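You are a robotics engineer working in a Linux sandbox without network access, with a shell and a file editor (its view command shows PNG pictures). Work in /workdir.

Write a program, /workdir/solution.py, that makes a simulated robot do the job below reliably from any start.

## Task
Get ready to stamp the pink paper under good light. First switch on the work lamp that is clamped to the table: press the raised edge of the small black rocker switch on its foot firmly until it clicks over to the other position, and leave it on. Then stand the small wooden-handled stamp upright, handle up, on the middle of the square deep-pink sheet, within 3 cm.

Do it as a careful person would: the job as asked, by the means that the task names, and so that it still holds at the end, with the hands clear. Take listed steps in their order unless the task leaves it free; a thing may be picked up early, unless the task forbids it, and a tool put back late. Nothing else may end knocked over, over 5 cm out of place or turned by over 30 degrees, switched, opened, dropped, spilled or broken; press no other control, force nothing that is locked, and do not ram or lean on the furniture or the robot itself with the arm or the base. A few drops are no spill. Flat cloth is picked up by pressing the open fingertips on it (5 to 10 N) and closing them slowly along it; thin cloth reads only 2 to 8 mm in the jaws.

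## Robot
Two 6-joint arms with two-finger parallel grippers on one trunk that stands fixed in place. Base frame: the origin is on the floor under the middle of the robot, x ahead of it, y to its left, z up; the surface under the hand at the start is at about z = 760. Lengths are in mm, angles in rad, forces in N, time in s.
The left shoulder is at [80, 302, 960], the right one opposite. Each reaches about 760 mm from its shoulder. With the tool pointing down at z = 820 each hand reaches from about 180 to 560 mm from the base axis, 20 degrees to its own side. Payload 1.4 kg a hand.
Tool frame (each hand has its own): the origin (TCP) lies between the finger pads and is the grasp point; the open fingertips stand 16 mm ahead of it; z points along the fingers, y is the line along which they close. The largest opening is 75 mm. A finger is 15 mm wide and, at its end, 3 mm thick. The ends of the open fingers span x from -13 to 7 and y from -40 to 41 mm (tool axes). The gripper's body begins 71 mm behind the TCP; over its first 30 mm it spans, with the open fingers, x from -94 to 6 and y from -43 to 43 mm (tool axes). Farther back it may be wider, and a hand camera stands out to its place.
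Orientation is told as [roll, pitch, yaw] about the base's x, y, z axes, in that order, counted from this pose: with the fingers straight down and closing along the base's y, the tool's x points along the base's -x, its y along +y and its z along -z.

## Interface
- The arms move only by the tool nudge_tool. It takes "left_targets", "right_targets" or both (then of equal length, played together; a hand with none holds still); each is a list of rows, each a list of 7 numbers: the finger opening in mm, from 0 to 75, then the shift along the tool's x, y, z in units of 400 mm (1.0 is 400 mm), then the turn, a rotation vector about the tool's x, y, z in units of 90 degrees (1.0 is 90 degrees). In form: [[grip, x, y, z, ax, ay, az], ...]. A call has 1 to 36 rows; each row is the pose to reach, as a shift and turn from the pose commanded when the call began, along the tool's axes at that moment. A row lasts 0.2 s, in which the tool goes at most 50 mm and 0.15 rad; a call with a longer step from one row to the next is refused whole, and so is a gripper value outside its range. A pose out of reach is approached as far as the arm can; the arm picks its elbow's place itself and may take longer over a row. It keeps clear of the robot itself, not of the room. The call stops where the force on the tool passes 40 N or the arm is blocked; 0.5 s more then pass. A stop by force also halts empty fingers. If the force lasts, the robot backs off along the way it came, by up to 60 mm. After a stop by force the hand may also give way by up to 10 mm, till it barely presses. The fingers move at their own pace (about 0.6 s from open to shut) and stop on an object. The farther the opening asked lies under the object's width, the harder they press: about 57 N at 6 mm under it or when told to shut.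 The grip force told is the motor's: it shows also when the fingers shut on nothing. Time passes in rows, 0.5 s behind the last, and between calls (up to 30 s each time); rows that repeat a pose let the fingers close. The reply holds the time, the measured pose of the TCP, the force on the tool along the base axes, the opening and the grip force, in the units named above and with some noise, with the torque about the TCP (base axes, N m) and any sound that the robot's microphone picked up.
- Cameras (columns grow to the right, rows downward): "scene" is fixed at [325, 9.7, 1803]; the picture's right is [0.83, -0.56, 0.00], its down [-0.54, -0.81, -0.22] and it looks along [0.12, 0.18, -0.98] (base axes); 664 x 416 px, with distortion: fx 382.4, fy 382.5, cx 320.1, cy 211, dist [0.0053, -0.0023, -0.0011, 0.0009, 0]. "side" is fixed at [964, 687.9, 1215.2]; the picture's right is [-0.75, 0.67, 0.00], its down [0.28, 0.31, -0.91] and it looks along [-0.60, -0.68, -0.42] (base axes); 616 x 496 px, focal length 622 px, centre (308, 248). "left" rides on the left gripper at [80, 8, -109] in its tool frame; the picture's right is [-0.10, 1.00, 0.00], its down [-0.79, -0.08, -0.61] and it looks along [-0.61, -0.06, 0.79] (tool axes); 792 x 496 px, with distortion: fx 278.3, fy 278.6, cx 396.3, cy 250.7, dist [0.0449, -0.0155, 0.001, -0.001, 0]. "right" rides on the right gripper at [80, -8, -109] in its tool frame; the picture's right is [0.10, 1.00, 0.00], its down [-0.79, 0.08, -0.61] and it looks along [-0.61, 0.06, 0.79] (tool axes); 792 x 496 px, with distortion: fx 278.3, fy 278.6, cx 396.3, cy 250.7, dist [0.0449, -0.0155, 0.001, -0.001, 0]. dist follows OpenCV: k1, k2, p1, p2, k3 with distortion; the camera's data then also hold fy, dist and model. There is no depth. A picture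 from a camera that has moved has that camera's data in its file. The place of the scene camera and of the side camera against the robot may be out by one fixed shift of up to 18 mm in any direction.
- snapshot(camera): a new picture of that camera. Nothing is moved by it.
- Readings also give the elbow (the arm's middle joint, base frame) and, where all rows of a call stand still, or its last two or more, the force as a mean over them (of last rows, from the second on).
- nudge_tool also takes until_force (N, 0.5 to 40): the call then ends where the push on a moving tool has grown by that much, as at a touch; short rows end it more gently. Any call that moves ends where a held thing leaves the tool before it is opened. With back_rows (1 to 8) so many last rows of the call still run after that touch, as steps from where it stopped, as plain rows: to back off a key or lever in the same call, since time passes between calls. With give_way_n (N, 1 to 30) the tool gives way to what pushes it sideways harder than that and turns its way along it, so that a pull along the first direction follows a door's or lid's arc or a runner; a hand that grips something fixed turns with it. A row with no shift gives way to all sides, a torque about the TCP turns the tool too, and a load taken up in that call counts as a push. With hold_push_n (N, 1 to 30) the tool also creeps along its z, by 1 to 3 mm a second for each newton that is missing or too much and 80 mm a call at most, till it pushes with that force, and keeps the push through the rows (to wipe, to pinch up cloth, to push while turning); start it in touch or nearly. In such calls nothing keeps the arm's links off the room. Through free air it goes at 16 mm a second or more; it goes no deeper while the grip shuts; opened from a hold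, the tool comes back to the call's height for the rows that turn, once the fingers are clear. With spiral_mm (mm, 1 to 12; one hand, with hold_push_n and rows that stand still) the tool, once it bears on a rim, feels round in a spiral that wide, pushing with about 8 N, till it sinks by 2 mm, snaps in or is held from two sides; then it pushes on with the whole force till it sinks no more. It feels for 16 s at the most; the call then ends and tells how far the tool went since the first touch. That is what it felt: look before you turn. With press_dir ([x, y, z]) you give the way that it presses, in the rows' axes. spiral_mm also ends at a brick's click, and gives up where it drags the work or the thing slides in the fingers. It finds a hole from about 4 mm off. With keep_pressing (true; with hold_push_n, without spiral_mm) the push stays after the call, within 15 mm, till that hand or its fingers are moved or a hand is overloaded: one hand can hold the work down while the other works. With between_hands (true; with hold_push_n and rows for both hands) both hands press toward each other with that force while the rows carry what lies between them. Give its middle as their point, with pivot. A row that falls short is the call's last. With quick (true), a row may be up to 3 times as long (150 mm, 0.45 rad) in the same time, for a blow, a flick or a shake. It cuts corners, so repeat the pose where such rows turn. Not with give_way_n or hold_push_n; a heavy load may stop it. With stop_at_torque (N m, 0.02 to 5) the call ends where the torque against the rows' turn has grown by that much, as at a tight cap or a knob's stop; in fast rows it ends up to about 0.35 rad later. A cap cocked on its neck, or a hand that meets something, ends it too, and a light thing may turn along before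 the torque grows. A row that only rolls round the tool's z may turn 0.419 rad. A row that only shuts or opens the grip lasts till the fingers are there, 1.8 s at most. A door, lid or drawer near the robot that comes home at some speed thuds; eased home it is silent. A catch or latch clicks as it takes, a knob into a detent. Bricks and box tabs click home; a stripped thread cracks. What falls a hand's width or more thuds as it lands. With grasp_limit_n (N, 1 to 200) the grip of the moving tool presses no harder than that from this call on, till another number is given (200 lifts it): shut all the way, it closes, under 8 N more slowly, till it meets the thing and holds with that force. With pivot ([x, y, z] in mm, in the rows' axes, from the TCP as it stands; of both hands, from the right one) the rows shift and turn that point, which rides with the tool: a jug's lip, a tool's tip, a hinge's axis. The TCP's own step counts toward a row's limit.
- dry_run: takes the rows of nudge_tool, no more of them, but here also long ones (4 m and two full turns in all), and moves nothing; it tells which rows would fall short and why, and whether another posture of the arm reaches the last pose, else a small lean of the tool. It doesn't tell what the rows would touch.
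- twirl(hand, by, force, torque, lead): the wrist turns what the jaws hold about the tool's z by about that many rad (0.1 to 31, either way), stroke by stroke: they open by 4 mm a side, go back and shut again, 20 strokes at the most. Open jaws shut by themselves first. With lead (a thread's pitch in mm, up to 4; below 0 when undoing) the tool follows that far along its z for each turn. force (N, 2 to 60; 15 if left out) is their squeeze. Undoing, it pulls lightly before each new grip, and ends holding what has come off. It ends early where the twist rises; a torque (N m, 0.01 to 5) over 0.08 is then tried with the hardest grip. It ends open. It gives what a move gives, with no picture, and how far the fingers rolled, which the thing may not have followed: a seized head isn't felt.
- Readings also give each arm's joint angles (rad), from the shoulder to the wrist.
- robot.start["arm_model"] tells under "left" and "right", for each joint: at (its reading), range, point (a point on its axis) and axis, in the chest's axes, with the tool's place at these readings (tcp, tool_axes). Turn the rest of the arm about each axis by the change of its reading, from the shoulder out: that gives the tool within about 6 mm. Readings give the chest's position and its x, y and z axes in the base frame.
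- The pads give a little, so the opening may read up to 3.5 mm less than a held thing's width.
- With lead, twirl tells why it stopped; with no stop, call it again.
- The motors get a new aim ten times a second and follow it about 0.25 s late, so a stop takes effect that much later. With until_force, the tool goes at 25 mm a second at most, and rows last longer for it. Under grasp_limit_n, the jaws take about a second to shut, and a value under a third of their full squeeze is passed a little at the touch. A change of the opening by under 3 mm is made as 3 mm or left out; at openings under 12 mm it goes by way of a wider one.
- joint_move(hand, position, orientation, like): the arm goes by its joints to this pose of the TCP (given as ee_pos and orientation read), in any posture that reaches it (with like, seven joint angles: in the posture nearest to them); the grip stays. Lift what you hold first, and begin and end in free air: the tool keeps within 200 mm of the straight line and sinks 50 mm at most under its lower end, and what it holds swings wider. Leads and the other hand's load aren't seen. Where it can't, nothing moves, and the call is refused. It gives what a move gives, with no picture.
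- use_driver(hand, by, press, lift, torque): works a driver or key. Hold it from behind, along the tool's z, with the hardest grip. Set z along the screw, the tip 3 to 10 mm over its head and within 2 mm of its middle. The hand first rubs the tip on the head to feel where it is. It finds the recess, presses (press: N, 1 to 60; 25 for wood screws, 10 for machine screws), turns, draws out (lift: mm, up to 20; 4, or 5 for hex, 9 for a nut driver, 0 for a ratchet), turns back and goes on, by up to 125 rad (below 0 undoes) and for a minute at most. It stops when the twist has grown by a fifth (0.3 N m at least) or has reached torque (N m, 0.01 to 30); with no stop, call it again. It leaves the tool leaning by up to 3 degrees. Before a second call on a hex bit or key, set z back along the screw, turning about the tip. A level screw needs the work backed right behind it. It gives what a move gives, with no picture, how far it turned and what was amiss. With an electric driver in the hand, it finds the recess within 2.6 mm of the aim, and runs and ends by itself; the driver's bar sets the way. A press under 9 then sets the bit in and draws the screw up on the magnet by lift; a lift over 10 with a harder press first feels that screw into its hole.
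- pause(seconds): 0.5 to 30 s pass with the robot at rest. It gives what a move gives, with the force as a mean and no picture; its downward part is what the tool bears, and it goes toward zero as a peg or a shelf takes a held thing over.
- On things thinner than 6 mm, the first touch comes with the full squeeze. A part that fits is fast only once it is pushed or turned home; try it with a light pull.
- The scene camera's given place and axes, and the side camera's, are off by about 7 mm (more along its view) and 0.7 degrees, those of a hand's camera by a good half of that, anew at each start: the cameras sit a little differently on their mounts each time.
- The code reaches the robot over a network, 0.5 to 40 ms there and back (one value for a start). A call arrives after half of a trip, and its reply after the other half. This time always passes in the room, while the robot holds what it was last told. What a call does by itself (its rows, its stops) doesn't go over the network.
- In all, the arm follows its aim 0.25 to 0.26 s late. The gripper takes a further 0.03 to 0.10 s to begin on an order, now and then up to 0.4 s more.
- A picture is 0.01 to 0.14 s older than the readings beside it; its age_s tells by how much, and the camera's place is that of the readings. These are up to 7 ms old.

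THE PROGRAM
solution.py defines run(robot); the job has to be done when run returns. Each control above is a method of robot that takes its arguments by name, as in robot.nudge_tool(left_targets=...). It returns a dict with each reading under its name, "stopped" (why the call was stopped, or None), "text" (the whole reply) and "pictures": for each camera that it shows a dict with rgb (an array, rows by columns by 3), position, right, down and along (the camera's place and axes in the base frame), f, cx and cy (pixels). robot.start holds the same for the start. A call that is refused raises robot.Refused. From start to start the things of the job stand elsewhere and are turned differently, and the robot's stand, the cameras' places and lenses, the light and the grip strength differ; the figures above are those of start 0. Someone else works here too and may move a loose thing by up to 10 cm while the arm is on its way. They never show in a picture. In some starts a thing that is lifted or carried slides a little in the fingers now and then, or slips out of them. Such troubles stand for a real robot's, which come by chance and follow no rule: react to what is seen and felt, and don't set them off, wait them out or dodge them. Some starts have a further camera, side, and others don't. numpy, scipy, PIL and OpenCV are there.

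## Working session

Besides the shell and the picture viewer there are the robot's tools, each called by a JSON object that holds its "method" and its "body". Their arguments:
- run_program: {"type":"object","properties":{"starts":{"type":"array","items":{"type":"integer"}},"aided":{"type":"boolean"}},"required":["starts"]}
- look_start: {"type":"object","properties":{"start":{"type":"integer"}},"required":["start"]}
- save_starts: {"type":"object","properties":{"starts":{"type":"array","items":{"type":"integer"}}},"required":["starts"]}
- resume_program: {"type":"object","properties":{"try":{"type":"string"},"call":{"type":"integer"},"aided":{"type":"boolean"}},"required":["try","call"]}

Start 0 reads:
t: 0.0
left_ee_pos: [324.5, 334.8, 1016.6]
left_orientation: [-0.005, -0.004, -0.009]
left_wrist_force: [-0.7, 0.3, -0.1]
left_torque: [-0.01, 0.01, -0.01]
left_width: 74.9
left_finger_force: 0.0
left_joint angles: [-0.115, 0.152, 0.0, 1.515, 1.47, 1.564, -0.124]
left_elbow: [119.9, 307.0, 1221.0]
right_ee_pos: [393.9, -302.2, 884.5]
right_orientation: [-0.002, 0.014, 0.0]
right_wrist_force: [-0.1, -0.4, 0.0]
right_torque: [0.0, -0.01, 0.01]
right_width: 74.9
right_finger_force: 0.1
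right_joint angles: [-0.005, 0.468, 0.0, 1.63, 1.058, 1.573, -0.005]
right_elbow: [199.0, -301.0, 1196.0]
chest position: [-0.1, 0.0, 960.1]
chest axes: [[1.0, 0.0, 0.0], [0.0, 1.0, 0.0], [0.0, 0.0, 1.0]]
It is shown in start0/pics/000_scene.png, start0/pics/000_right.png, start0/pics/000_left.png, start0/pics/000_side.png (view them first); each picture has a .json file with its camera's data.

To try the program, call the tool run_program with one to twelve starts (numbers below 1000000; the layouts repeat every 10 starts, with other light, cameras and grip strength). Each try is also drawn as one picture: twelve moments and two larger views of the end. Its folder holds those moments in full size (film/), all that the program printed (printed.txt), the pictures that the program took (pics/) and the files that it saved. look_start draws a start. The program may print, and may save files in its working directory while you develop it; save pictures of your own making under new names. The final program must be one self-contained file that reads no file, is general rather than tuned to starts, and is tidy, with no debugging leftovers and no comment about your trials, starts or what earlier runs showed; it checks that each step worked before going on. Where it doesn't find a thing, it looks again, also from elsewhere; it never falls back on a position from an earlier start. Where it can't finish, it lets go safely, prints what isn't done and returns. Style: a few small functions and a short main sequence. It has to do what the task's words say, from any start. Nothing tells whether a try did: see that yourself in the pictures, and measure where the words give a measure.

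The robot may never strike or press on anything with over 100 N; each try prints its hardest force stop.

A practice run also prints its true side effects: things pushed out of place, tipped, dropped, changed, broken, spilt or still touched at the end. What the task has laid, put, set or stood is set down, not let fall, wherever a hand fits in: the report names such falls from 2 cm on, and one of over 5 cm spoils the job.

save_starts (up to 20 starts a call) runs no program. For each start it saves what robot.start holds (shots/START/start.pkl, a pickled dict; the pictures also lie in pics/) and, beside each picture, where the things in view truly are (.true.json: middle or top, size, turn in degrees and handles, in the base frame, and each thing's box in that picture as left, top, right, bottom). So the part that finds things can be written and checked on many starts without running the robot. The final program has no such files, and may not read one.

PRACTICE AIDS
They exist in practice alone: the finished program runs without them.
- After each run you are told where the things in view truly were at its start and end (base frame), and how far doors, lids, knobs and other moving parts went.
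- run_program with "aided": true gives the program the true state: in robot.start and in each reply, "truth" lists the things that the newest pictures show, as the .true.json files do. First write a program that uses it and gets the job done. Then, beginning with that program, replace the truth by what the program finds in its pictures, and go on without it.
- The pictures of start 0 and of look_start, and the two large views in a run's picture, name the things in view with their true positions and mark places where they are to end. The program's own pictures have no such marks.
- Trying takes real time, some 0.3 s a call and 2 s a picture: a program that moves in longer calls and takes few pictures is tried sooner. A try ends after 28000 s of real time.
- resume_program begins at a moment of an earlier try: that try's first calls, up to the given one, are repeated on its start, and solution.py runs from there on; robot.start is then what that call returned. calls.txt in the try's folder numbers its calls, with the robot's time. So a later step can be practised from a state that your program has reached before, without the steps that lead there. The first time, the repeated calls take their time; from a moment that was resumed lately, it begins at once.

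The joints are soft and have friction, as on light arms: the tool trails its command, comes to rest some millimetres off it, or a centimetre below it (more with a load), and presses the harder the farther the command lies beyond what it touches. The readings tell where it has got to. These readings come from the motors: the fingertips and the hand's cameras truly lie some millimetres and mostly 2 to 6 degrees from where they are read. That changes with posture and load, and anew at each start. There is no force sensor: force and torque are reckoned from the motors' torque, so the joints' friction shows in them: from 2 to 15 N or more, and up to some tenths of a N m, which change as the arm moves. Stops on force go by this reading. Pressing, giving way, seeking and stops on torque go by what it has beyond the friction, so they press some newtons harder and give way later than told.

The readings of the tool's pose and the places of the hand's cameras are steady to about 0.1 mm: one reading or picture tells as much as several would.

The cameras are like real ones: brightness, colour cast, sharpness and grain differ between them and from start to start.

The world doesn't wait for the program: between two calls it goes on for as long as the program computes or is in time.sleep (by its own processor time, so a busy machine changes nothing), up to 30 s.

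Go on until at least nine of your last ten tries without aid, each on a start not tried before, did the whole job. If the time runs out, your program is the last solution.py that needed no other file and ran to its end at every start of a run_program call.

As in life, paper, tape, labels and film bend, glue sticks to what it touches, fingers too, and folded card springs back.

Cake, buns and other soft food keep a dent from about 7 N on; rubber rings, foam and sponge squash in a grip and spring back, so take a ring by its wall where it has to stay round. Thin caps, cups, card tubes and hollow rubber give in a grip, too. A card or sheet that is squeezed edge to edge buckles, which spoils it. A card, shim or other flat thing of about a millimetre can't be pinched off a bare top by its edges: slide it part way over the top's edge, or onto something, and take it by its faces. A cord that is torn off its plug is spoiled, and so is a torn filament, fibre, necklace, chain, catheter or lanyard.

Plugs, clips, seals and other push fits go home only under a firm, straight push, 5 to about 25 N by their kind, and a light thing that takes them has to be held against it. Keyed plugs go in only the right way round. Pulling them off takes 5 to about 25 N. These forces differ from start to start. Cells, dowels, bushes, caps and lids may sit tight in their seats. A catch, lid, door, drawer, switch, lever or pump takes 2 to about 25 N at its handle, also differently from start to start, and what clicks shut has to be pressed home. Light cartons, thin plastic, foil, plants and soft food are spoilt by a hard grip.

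```bash
cd /workdir; ls -laR . | head -50; cat start0/pics/*.json; nproc; free -g; python3 -c "import cv2, scipy, numpy, sys; print(cv2.__version__, scipy.__version__, numpy.__version__, sys.version)"; pip list 2>/dev/null
```

```text
.:
total 16
drwxr-xr-x  4 agent agent 4096 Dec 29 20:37 .
drwxr-xr-x 22 root  root  4096 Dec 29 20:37 ..
drwxr-xr-x  2 agent agent 4096 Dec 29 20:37 pics
drwxr-xr-x  3 agent agent 4096 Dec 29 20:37 start0

./pics:
total 8
drwxr-xr-x 2 agent agent 4096 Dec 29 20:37 .
drwxr-xr-x 4 agent agent 4096 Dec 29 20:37 ..

./start0:
total 12
drwxr-xr-x 3 agent agent 4096 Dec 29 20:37 .
drwxr-xr-x 4 agent agent 4096 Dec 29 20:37 ..
drwxr-xr-x 2 agent agent 4096 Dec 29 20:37 pics

./start0/pics:
total 1948
drwxr-xr-x 2 agent agent   4096 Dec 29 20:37 .
drwxr-xr-x 3 agent agent   4096 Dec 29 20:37 ..
-rw-r--r-- 1 agent agent    273 Jan  1  1970 000_left.json
-rw-r--r-- 1 agent agent 561115 Jan  1  1970 000_left.png
-rw-r--r-- 1 agent agent    272 Jan  1  1970 000_right.json
-rw-r--r-- 1 agent agent 576730 Jan  1  1970 000_right.png
-rw-r--r-- 1 agent agent    270 Jan  1  1970 000_scene.json
-rw-r--r-- 1 agent agent 379920 Jan  1  1970 000_scene.png
-rw-r--r-- 1 agent agent    195 Jan  1  1970 000_side.json
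-rw-r--r-- 1 agent agent 448455 Jan  1  1970 000_side.png
{"position": [243.8, 344.9, 1127.3], "right": [0.1069, 0.9943, -0.004], "down": [0.7837, -0.0819, 0.6157], "along": [0.6119, -0.0689, -0.788], "f": 278.3, "cx": 396.3, "cy": 250.7, "fy": 278.6, "dist": [0.0449, -0.0155, 0.001, -0.001, 0], "model": "radial", "age_s": 0.028}{"position": [315.3, -308.6, 994.8], "right": [-0.0974, 0.9953, 0.0004], "down": [0.7952, 0.0776, 0.6014], "along": [0.5984, 0.0589, -0.799], "f": 278.3, "cx": 396.3, "cy": 250.7, "fy": 278.6, "dist": [0.0449, -0.0155, 0.001, -0.001, 0], "model": "radial", "age_s": 0.026}{"position": [325.0, 9.7, 1803.0], "right": [0.83, -0.5578, 0.0], "down": [-0.5443, -0.8099, -0.2188], "along": [0.122, 0.1816, -0.9758], "f": 382.4, "cx": 320.1, "cy": 211.0, "fy": 382.5, "dist": [0.0053, -0.0023, -0.0011, 0.0009, 0], "model": "radial", "age_s": 0.034}{"position": [964.0, 687.9, 1215.2], "right": [-0.7458, 0.6662, 0.0], "down": [0.2789, 0.3122, -0.9082], "along": [-0.605, -0.6773, -0.4186], "f": 621.7, "cx": 308.0, "cy": 248.0, "age_s": 0.034}2
               total        used        free      shared  buff/cache   available
Mem:               3           0           3           0           0           3
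Swap:              0           0           0
4.12.0 1.16.1 2.3.5 3.13.15 (main, Aug  5 2026, 12:25:43) [GCC 15.3.0]
```

View /workdir/start0/pics/000_scene.png

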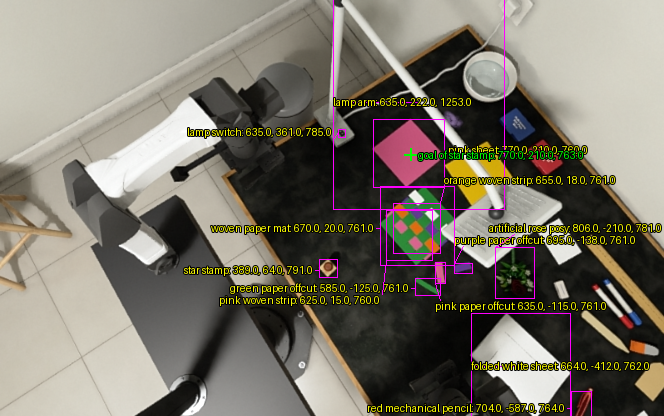

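View /workdir/start0/pics/000_right.png

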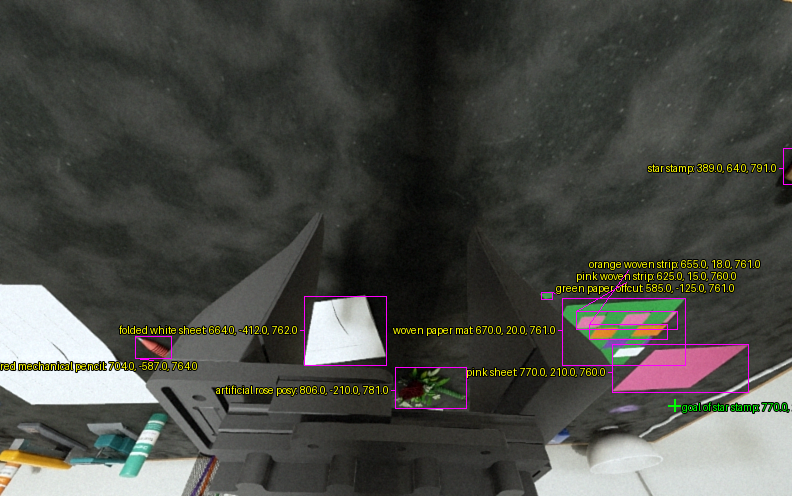

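View /workdir/start0/pics/000_left.png

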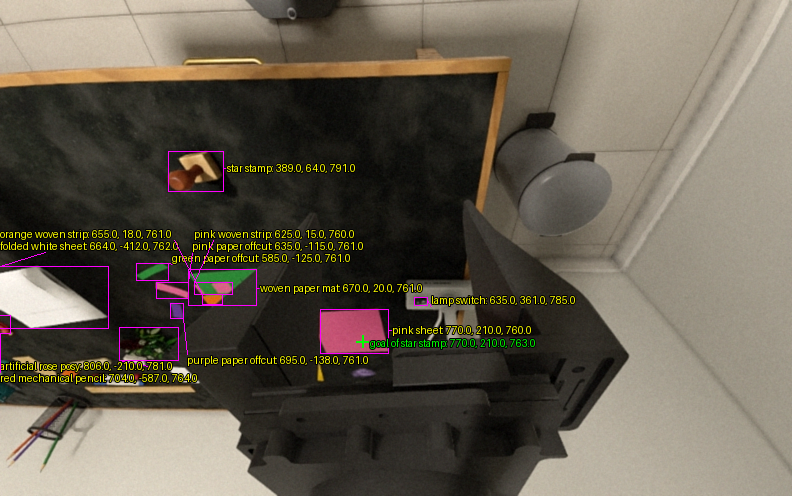

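View /workdir/start0/pics/000_side.png

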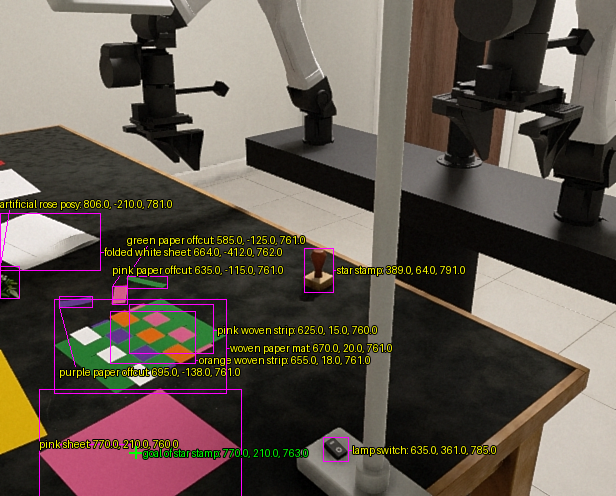

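{"method": "save_starts", "body": {"starts": [0,1,2,3,4,5,6,7,8,9,10,11,12,13,14,15,16,17,18,19]}}

```text
shots/0: start.pkl, pics/000_scene.true.json, pics/000_right.true.json, pics/000_left.true.json, pics/000_side.true.json
shots/1: start.pkl, pics/000_scene.true.json, pics/000_right.true.json, pics/000_left.true.json, pics/000_side.true.json
shots/2: start.pkl, pics/000_scene.true.json, pics/000_right.true.json, pics/000_left.true.json, pics/000_side.true.json
shots/3: start.pkl, pics/000_scene.true.json, pics/000_right.true.json, pics/000_left.true.json, pics/000_side.true.json
shots/4: start.pkl, pics/000_scene.true.json, pics/000_right.true.json, pics/000_left.true.json, pics/000_side.true.json
shots/5: start.pkl, pics/000_scene.true.json, pics/000_right.true.json, pics/000_left.true.json, pics/000_side.true.json
shots/6: start.pkl, pics/000_scene.true.json, pics/000_right.true.json, pics/000_left.true.json, pics/000_side.true.json
shots/7: start.pkl, pics/000_scene.true.json, pics/000_right.true.json, pics/000_left.true.json, pics/000_side.true.json
shots/8: start.pkl, pics/000_scene.true.json, pics/000_right.true.json, pics/000_left.true.json, pics/000_side.true.json
shots/9: start.pkl, pics/000_scene.true.json, pics/000_right.true.json, pics/000_left.true.json, pics/000_side.true.json
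shots/10: start.pkl, pics/000_scene.true.json, pics/000_right.true.json, pics/000_left.true.json, pics/000_side.true.json
shots/11: start.pkl, pics/000_scene.true.json, pics/000_right.true.json, pics/000_left.true.json, pics/000_side.true.json
shots/12: start.pkl, pics/000_scene.true.json, pics/000_right.true.json, pics/000_left.true.json, pics/000_side.true.json
shots/13: start.pkl, pics/000_scene.true.json, pics/000_right.true.json, pics/000_left.true.json, pics/000_side.true.json
shots/14: start.pkl, pics/000_scene.true.json, pics/000_right.true.json, pics/000_left.true.json, pics/000_side.true.json
shots/15: start.pkl, pics/000_scene.true.json, pics/000_right.true.json, pics/000_left.true.json, pics/000_side.true.json
shots/16: start.pkl, pics/000_scene.true.json, pics/000_right.true.json, pics/000_left.true.json, pics/000_side.true.json
shots/17: start.pkl, pics/000_scene.true.json, pics/000_right.true.json, pics/000_left.true.json, pics/000_side.true.json
shots/18: start.pkl, pics/000_scene.true.json, pics/000_right.true.json, pics/000_left.true.json, pics/000_side.true.json
shots/19: start.pkl, pics/000_scene.true.json, pics/000_right.true.json, pics/000_left.true.json, pics/000_side.true.json
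```

```bash
cd /workdir; ls shots/*/pics | head -30; cat shots/0/pics/000_scene.true.json; echo; python3 -c "
import pickle
d=pickle.load(open('shots/0/start.pkl','rb'))
for k,v in d.items():
    if k=='pictures':
        for c,p in v.items(): print(c,{a:(b if a!='rgb' else b.shape) for a,b in p.items()})
    else: print(k,v)
"
```

```text
shots/0/pics:
000_left.json
000_left.png
000_left.true.json
000_right.json
000_right.png
000_right.true.json
000_scene.json
000_scene.png
000_scene.true.json
000_side.json
000_side.png
000_side.true.json

shots/1/pics:
000_left.json
000_left.png
000_left.true.json
000_right.json
000_right.png
000_right.true.json
000_scene.json
000_scene.png
000_scene.true.json
000_side.json
000_side.png
000_side.true.json

shots/10/pics:
000_left.json
{"time_s": 0.0, "things": [{"name": "lamp switch", "centre": [635.0, 361.0, 785.0], "handles": [[635.0, 361.0, 789.0]], "moves": "turns", "axis": [1.0, 0.0, 0.0], "pivot": [635.0, 360.0, 783.0], "now": -12.0, "shut_open": [-12.0, 12.0], "box": [338, 129, 345, 137]}, {"name": "star stamp", "centre": [389.0, 64.0, 791.0], "size": [34.0, 34.0, 62.0], "yaw": 9.0, "tilt": 0, "foot_top_z": [760.0, 822.0], "box": [319, 259, 337, 277]}, {"name": "pink sheet", "centre": [770.0, 210.0, 760.0], "corners": [[850.0, 143.0, 760.0], [837.0, 290.0, 760.0], [690.0, 277.0, 760.0], [703.0, 130.0, 760.0]], "top_z": 760.0, "own_corners": [[690.0, 277.0, 760.0], [703.0, 130.0, 760.0], [850.0, 143.0, 760.0], [837.0, 290.0, 760.0]], "lies_open": 1.0, "box": [373, 119, 444, 187]}, {"name": "green paper offcut", "centre": [585.0, -125.0, 761.0], "corners": [[605.0, -154.0, 762.0], [576.0, -91.0, 761.0], [565.0, -96.0, 761.0], [595.0, -159.0, 762.0]], "top_z": 762.0, "own_corners": [[565.0, -96.0, 761.0], [595.0, -159.0, 762.0],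 [605.0, -154.0, 762.0], [576.0, -91.0, 761.0]], "lies_open": 1.0, "box": [415, 278, 440, 295]}, {"name": "folded white sheet", "centre": [664.0, -412.0, 762.0], "corners": [[757.0, -502.0, 760.0], [717.0, -299.0, 760.0], [570.0, -327.0, 764.0], [611.0, -533.0, 764.0]], "top_z": 768.0, "own_corners": [[717.0, -299.0, 760.0], [757.0, -502.0, 760.0], [756.0, -504.0, 761.0], [713.0, -298.0, 761.0]], "lies_open": 0.52, "box": [471, 313, 570, 418]}, {"name": "pink paper offcut", "centre": [635.0, -115.0, 761.0], "corners": [[657.0, -96.0, 761.0], [641.0, -87.0, 761.0], [613.0, -134.0, 761.0], [630.0, -144.0, 761.0]], "top_z": 761.0, "own_corners": [[641.0, -87.0, 761.0], [613.0, -134.0, 761.0], [630.0, -144.0, 761.0], [657.0, -96.0, 761.0]], "lies_open": 1.0, "box": [435, 262, 445, 283]}, {"name": "purple paper offcut", "centre": [695.0, -138.0, 761.0], "corners": [[719.0, -137.0, 762.0], [677.0, -122.0, 761.0], [671.0, -139.0, 761.0], [713.0, -154.0, 762.0]], "top_z": 762.0, "own_corners": [[671.0, -139.0, 761.0], [713.0, -154.0, 762.0], [719.0, -137.0, 762.0], [677.0, -122.0, 761.0]], "lies_open": 1.0, "box": [454, 263, 472, 273]}, {"name": "lamp arm", "centre": [635.0, 222.0, 1253.0], "handles": [[635.0, 210.0, 1255.0]], "moves": "turns", "axis": [0.0, 0.0, 1.0], "pivot": [635.0, 410.0, 1255.0], "now": 0.0, "shut_open": [0.0, 60.0], "box": [333, -7, 504, 209]}, {"name": "pink woven strip", "centre": [625.0, 15.0, 760.0], "corners": [[646.0, -64.0, 760.0], [629.0, 97.0, 760.0], [604.0, 95.0, 760.0], [621.0, -67.0, 760.0]], "top_z": 761.0, "own_corners": [[604.0, 95.0, 760.0], [621.0, -67.0, 760.0], [646.0, -64.0, 760.0], [629.0, 97.0, 760.0]], "lies_open": 1.0, "box": [386, 210, 432, 260]}, {"name": "artificial rose posy", "centre": [806.0, -210.0, 781.0], "size": [143.0, 122.0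, 44.0], "yaw": -90.0, "tilt": 0, "foot_top_z": [758.0, 803.0], "box": [495, 247, 534, 298]}, {"name": "orange woven strip", "centre": [655.0, 18.0, 761.0], "corners": [[676.0, -63.0, 761.0], [659.0, 102.0, 761.0], [634.0, 100.0, 761.0], [651.0, -65.0, 761.0]], "top_z": 761.0, "own_corners": [[634.0, 100.0, 761.0], [651.0, -65.0, 761.0], [676.0, -63.0, 761.0], [659.0, 102.0, 761.0]], "lies_open": 1.0, "box": [393, 203, 440, 253]}, {"name": "woven paper mat", "centre": [670.0, 20.0, 761.0], "corners": [[762.0, -46.0, 760.0], [747.0, 104.0, 760.0], [578.0, 86.0, 760.0], [593.0, -63.0, 760.0]], "top_z": 761.0, "own_corners": [[578.0, 86.0, 760.0], [593.0, -63.0, 760.0], [762.0, -46.0, 760.0], [747.0, 104.0, 760.0]], "lies_open": 1.0, "box": [380, 186, 454, 265]}, {"name": "red mechanical pencil", "centre": [704.0, -587.0, 764.0], "size": [18.0, 12.0, 130.0], "yaw": 114.0, "tilt": 89, "foot_top_z": [754.0, 774.0], "box": [571, 391, 591, 428]}]}
stopped None
text t: 0.0
left_ee_pos: [324.5, 334.8, 1016.6]
left_orientation: [-0.005, -0.004, -0.009]
left_wrist_force: [-0.7, 0.3, -0.1]
left_torque: [-0.01, 0.01, -0.01]
left_width: 74.9
left_finger_force: 0.0
left_joint angles: [-0.115, 0.152, 0.0, 1.515, 1.47, 1.564, -0.124]
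left_elbow: [119.9, 307.0, 1221.0]
right_ee_pos: [393.9, -302.2, 884.5]
right_orientation: [-0.002, 0.014, 0.0]
right_wrist_force: [-0.1, -0.4, 0.0]
right_torque: [0.0, -0.01, 0.01]
right_width: 74.9
right_finger_force: 0.1
right_joint angles: [-0.005, 0.468, 0.0, 1.63, 1.058, 1.573, -0.005]
right_elbow: [199.0, -301.0, 1196.0]
chest position: [-0.1, 0.0, 960.1]
chest axes: [[1.0, 0.0, 0.0], [0.0, 1.0, 0.0], [0.0, 0.0, 1.0]]
t 0.0
left_ee_pos [324.5, 334.8, 1016.6]
left_orientation [-0.005, -0.004, -0.009]
left_wrist_force [-0.7, 0.3, -0.1]
left_torque [-0.01, 0.01, -0.01]
left_width 74.9
left_finger_force 0.0
left_joint angles [-0.115, 0.152, 0.0, 1.515, 1.47, 1.564, -0.124]
left_elbow [119.9, 307.0, 1221.0]
right_ee_pos [393.9, -302.2, 884.5]
right_orientation [-0.002, 0.014, 0.0]
right_wrist_force [-0.1, -0.4, 0.0]
right_torque [0.0, -0.01, 0.01]
right_width 74.9
right_finger_force 0.1
right_joint angles [-0.005, 0.468, 0.0, 1.63, 1.058, 1.573, -0.005]
right_elbow [199.0, -301.0, 1196.0]
chest position [-0.1, 0.0, 960.1]
chest axes [[1.0, 0.0, 0.0], [0.0, 1.0, 0.0], [0.0, 0.0, 1.0]]
scene {'position': array([ 325. ,    9.7, 1803. ]), 'right': array([ 0.83  , -0.5578,  0.    ]), 'down': array([-0.5443, -0.8099, -0.2188]), 'along': array([ 0.122 ,  0.1816, -0.9758]), 'f': 382.4, 'cx': 320.1, 'cy': 211.0, 'fy': 382.5, 'dist': array([ 0.0053, -0.0023, -0.0011,  0.0009,  0.    ]), 'model': 'radial', 'age_s': 0.034, 'rgb': (416, 664, 3)}
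right {'position': array([ 315.3, -308.6,  994.8]), 'right': array([-9.740e-02,  9.953e-01,  4.000e-04]), 'down': array([0.7952, 0.0776, 0.6014]), 'along': array([ 0.5984,  0.0589, -0.799 ]), 'f': 278.3, 'cx': 396.3, 'cy': 250.7, 'fy': 278.6, 'dist': array([ 0.0449, -0.0155,  0.001 , -0.001 ,  0.    ]), 'model': 'radial', 'age_s': 0.026, 'rgb': (496, 792, 3)}
left {'position': array([ 243.8,  344.9, 1127.3]), 'right': array([ 0.1069,  0.9943, -0.004 ]), 'down': array([ 0.7837, -0.0819,  0.6157]), 'along': array([ 0.6119, -0.0689, -0.788 ]), 'f': 278.3, 'cx': 396.3, 'cy': 250.7, 'fy': 278.6, 'dist': array([ 0.0449, -0.0155,  0.001 , -0.001 ,  0.    ]), 'model': 'radial', 'age_s': 0.028, 'rgb': (496, 792, 3)}
side {'position': array([ 964. ,  687.9, 1215.2]), 'right': array([-0.7458,  0.6662,  0.    ]), 'down': array([ 0.2789,  0.3122, -0.9082]), 'along': array([-0.605 , -0.6773, -0.4186]), 'f': 621.7, 'cx': 308.0, 'cy': 248.0, 'age_s': 0.034, 'rgb': (496, 616, 3)}
arm_model {'left': {'at': [-0.11432, 0.15184, 0.0, 1.51582, 1.47027, 1.56469, -0.12322], 'range': [[-2.58309, 3.01942], [-1.53589, 2.05949], [0.0, 0.0], [0.03491, 3.05433], [-1.53589, 1.53589], [0.03491, 3.10669], [-2.05949, 2.05949]], 'point': [[60.0, 300.0, -40.9], [79.9, 302.3, 0.0], [79.9, 302.3, 0.0], [119.6, 306.8, 261.0], [367.6, 335.3, 297.0], [407.1, 339.9, 223.1], [368.0, 335.1, 187.7]], 'axis': [[0.0, 0.0, -1.0], [-0.1141, 0.9935, 0.0], [0.0, 0.0, 0.0], [-0.1141, 0.9935, 0.0], [-0.1141, 0.9935, 0.0], [0.9935, 0.1141, 0.0036], [-0.0043, 0.0057, 1.0]], 'slides': [False, False, False, False, False, False, False], 'tcp': [324.6, 334.8, 56.5], 'tool_axes': [[-1.0, 0.009, -0.0043], [0.009, 0.9999, -0.0057], [0.0043, -0.0057, -1.0]]}, 'right': {'at': [-0.00454, 0.46827, 0.0, 1.62926, 1.05732, 1.57289, -0.00506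], 'range': [[-2.58309, 3.01942], [-1.53589, 2.05949], [0.0, 0.0], [0.03491, 3.05433], [-1.53589, 1.53589], [0.03491, 3.10669], [-2.05949, 2.05949]], 'point': [[60.0, -300.0, -40.9], [80.0, -300.1, 0.0], [80.0, -300.1, 0.0], [199.2, -300.6, 235.6], [441.1, -301.7, 164.2], [479.6, -301.9, 89.7], [439.7, -301.8, 55.0]], 'axis': [[0.0, 0.0, 1.0], [0.0046, 1.0, 0.0], [0.0, 0.0, 0.0], [0.0046, 1.0, 0.0], [0.0046, 1.0, 0.0], [-0.9999, 0.0046, 0.0133], [-0.0133, -0.002, -0.9999]], 'slides': [False, False, False, False, False, False, False], 'tcp': [393.9, -302.1, -75.4], 'tool_axes': [[-0.9999, -0.0005, 0.0133], [-0.0006, 1.0, -0.002], [-0.0133, -0.002, -0.9999]]}}
```

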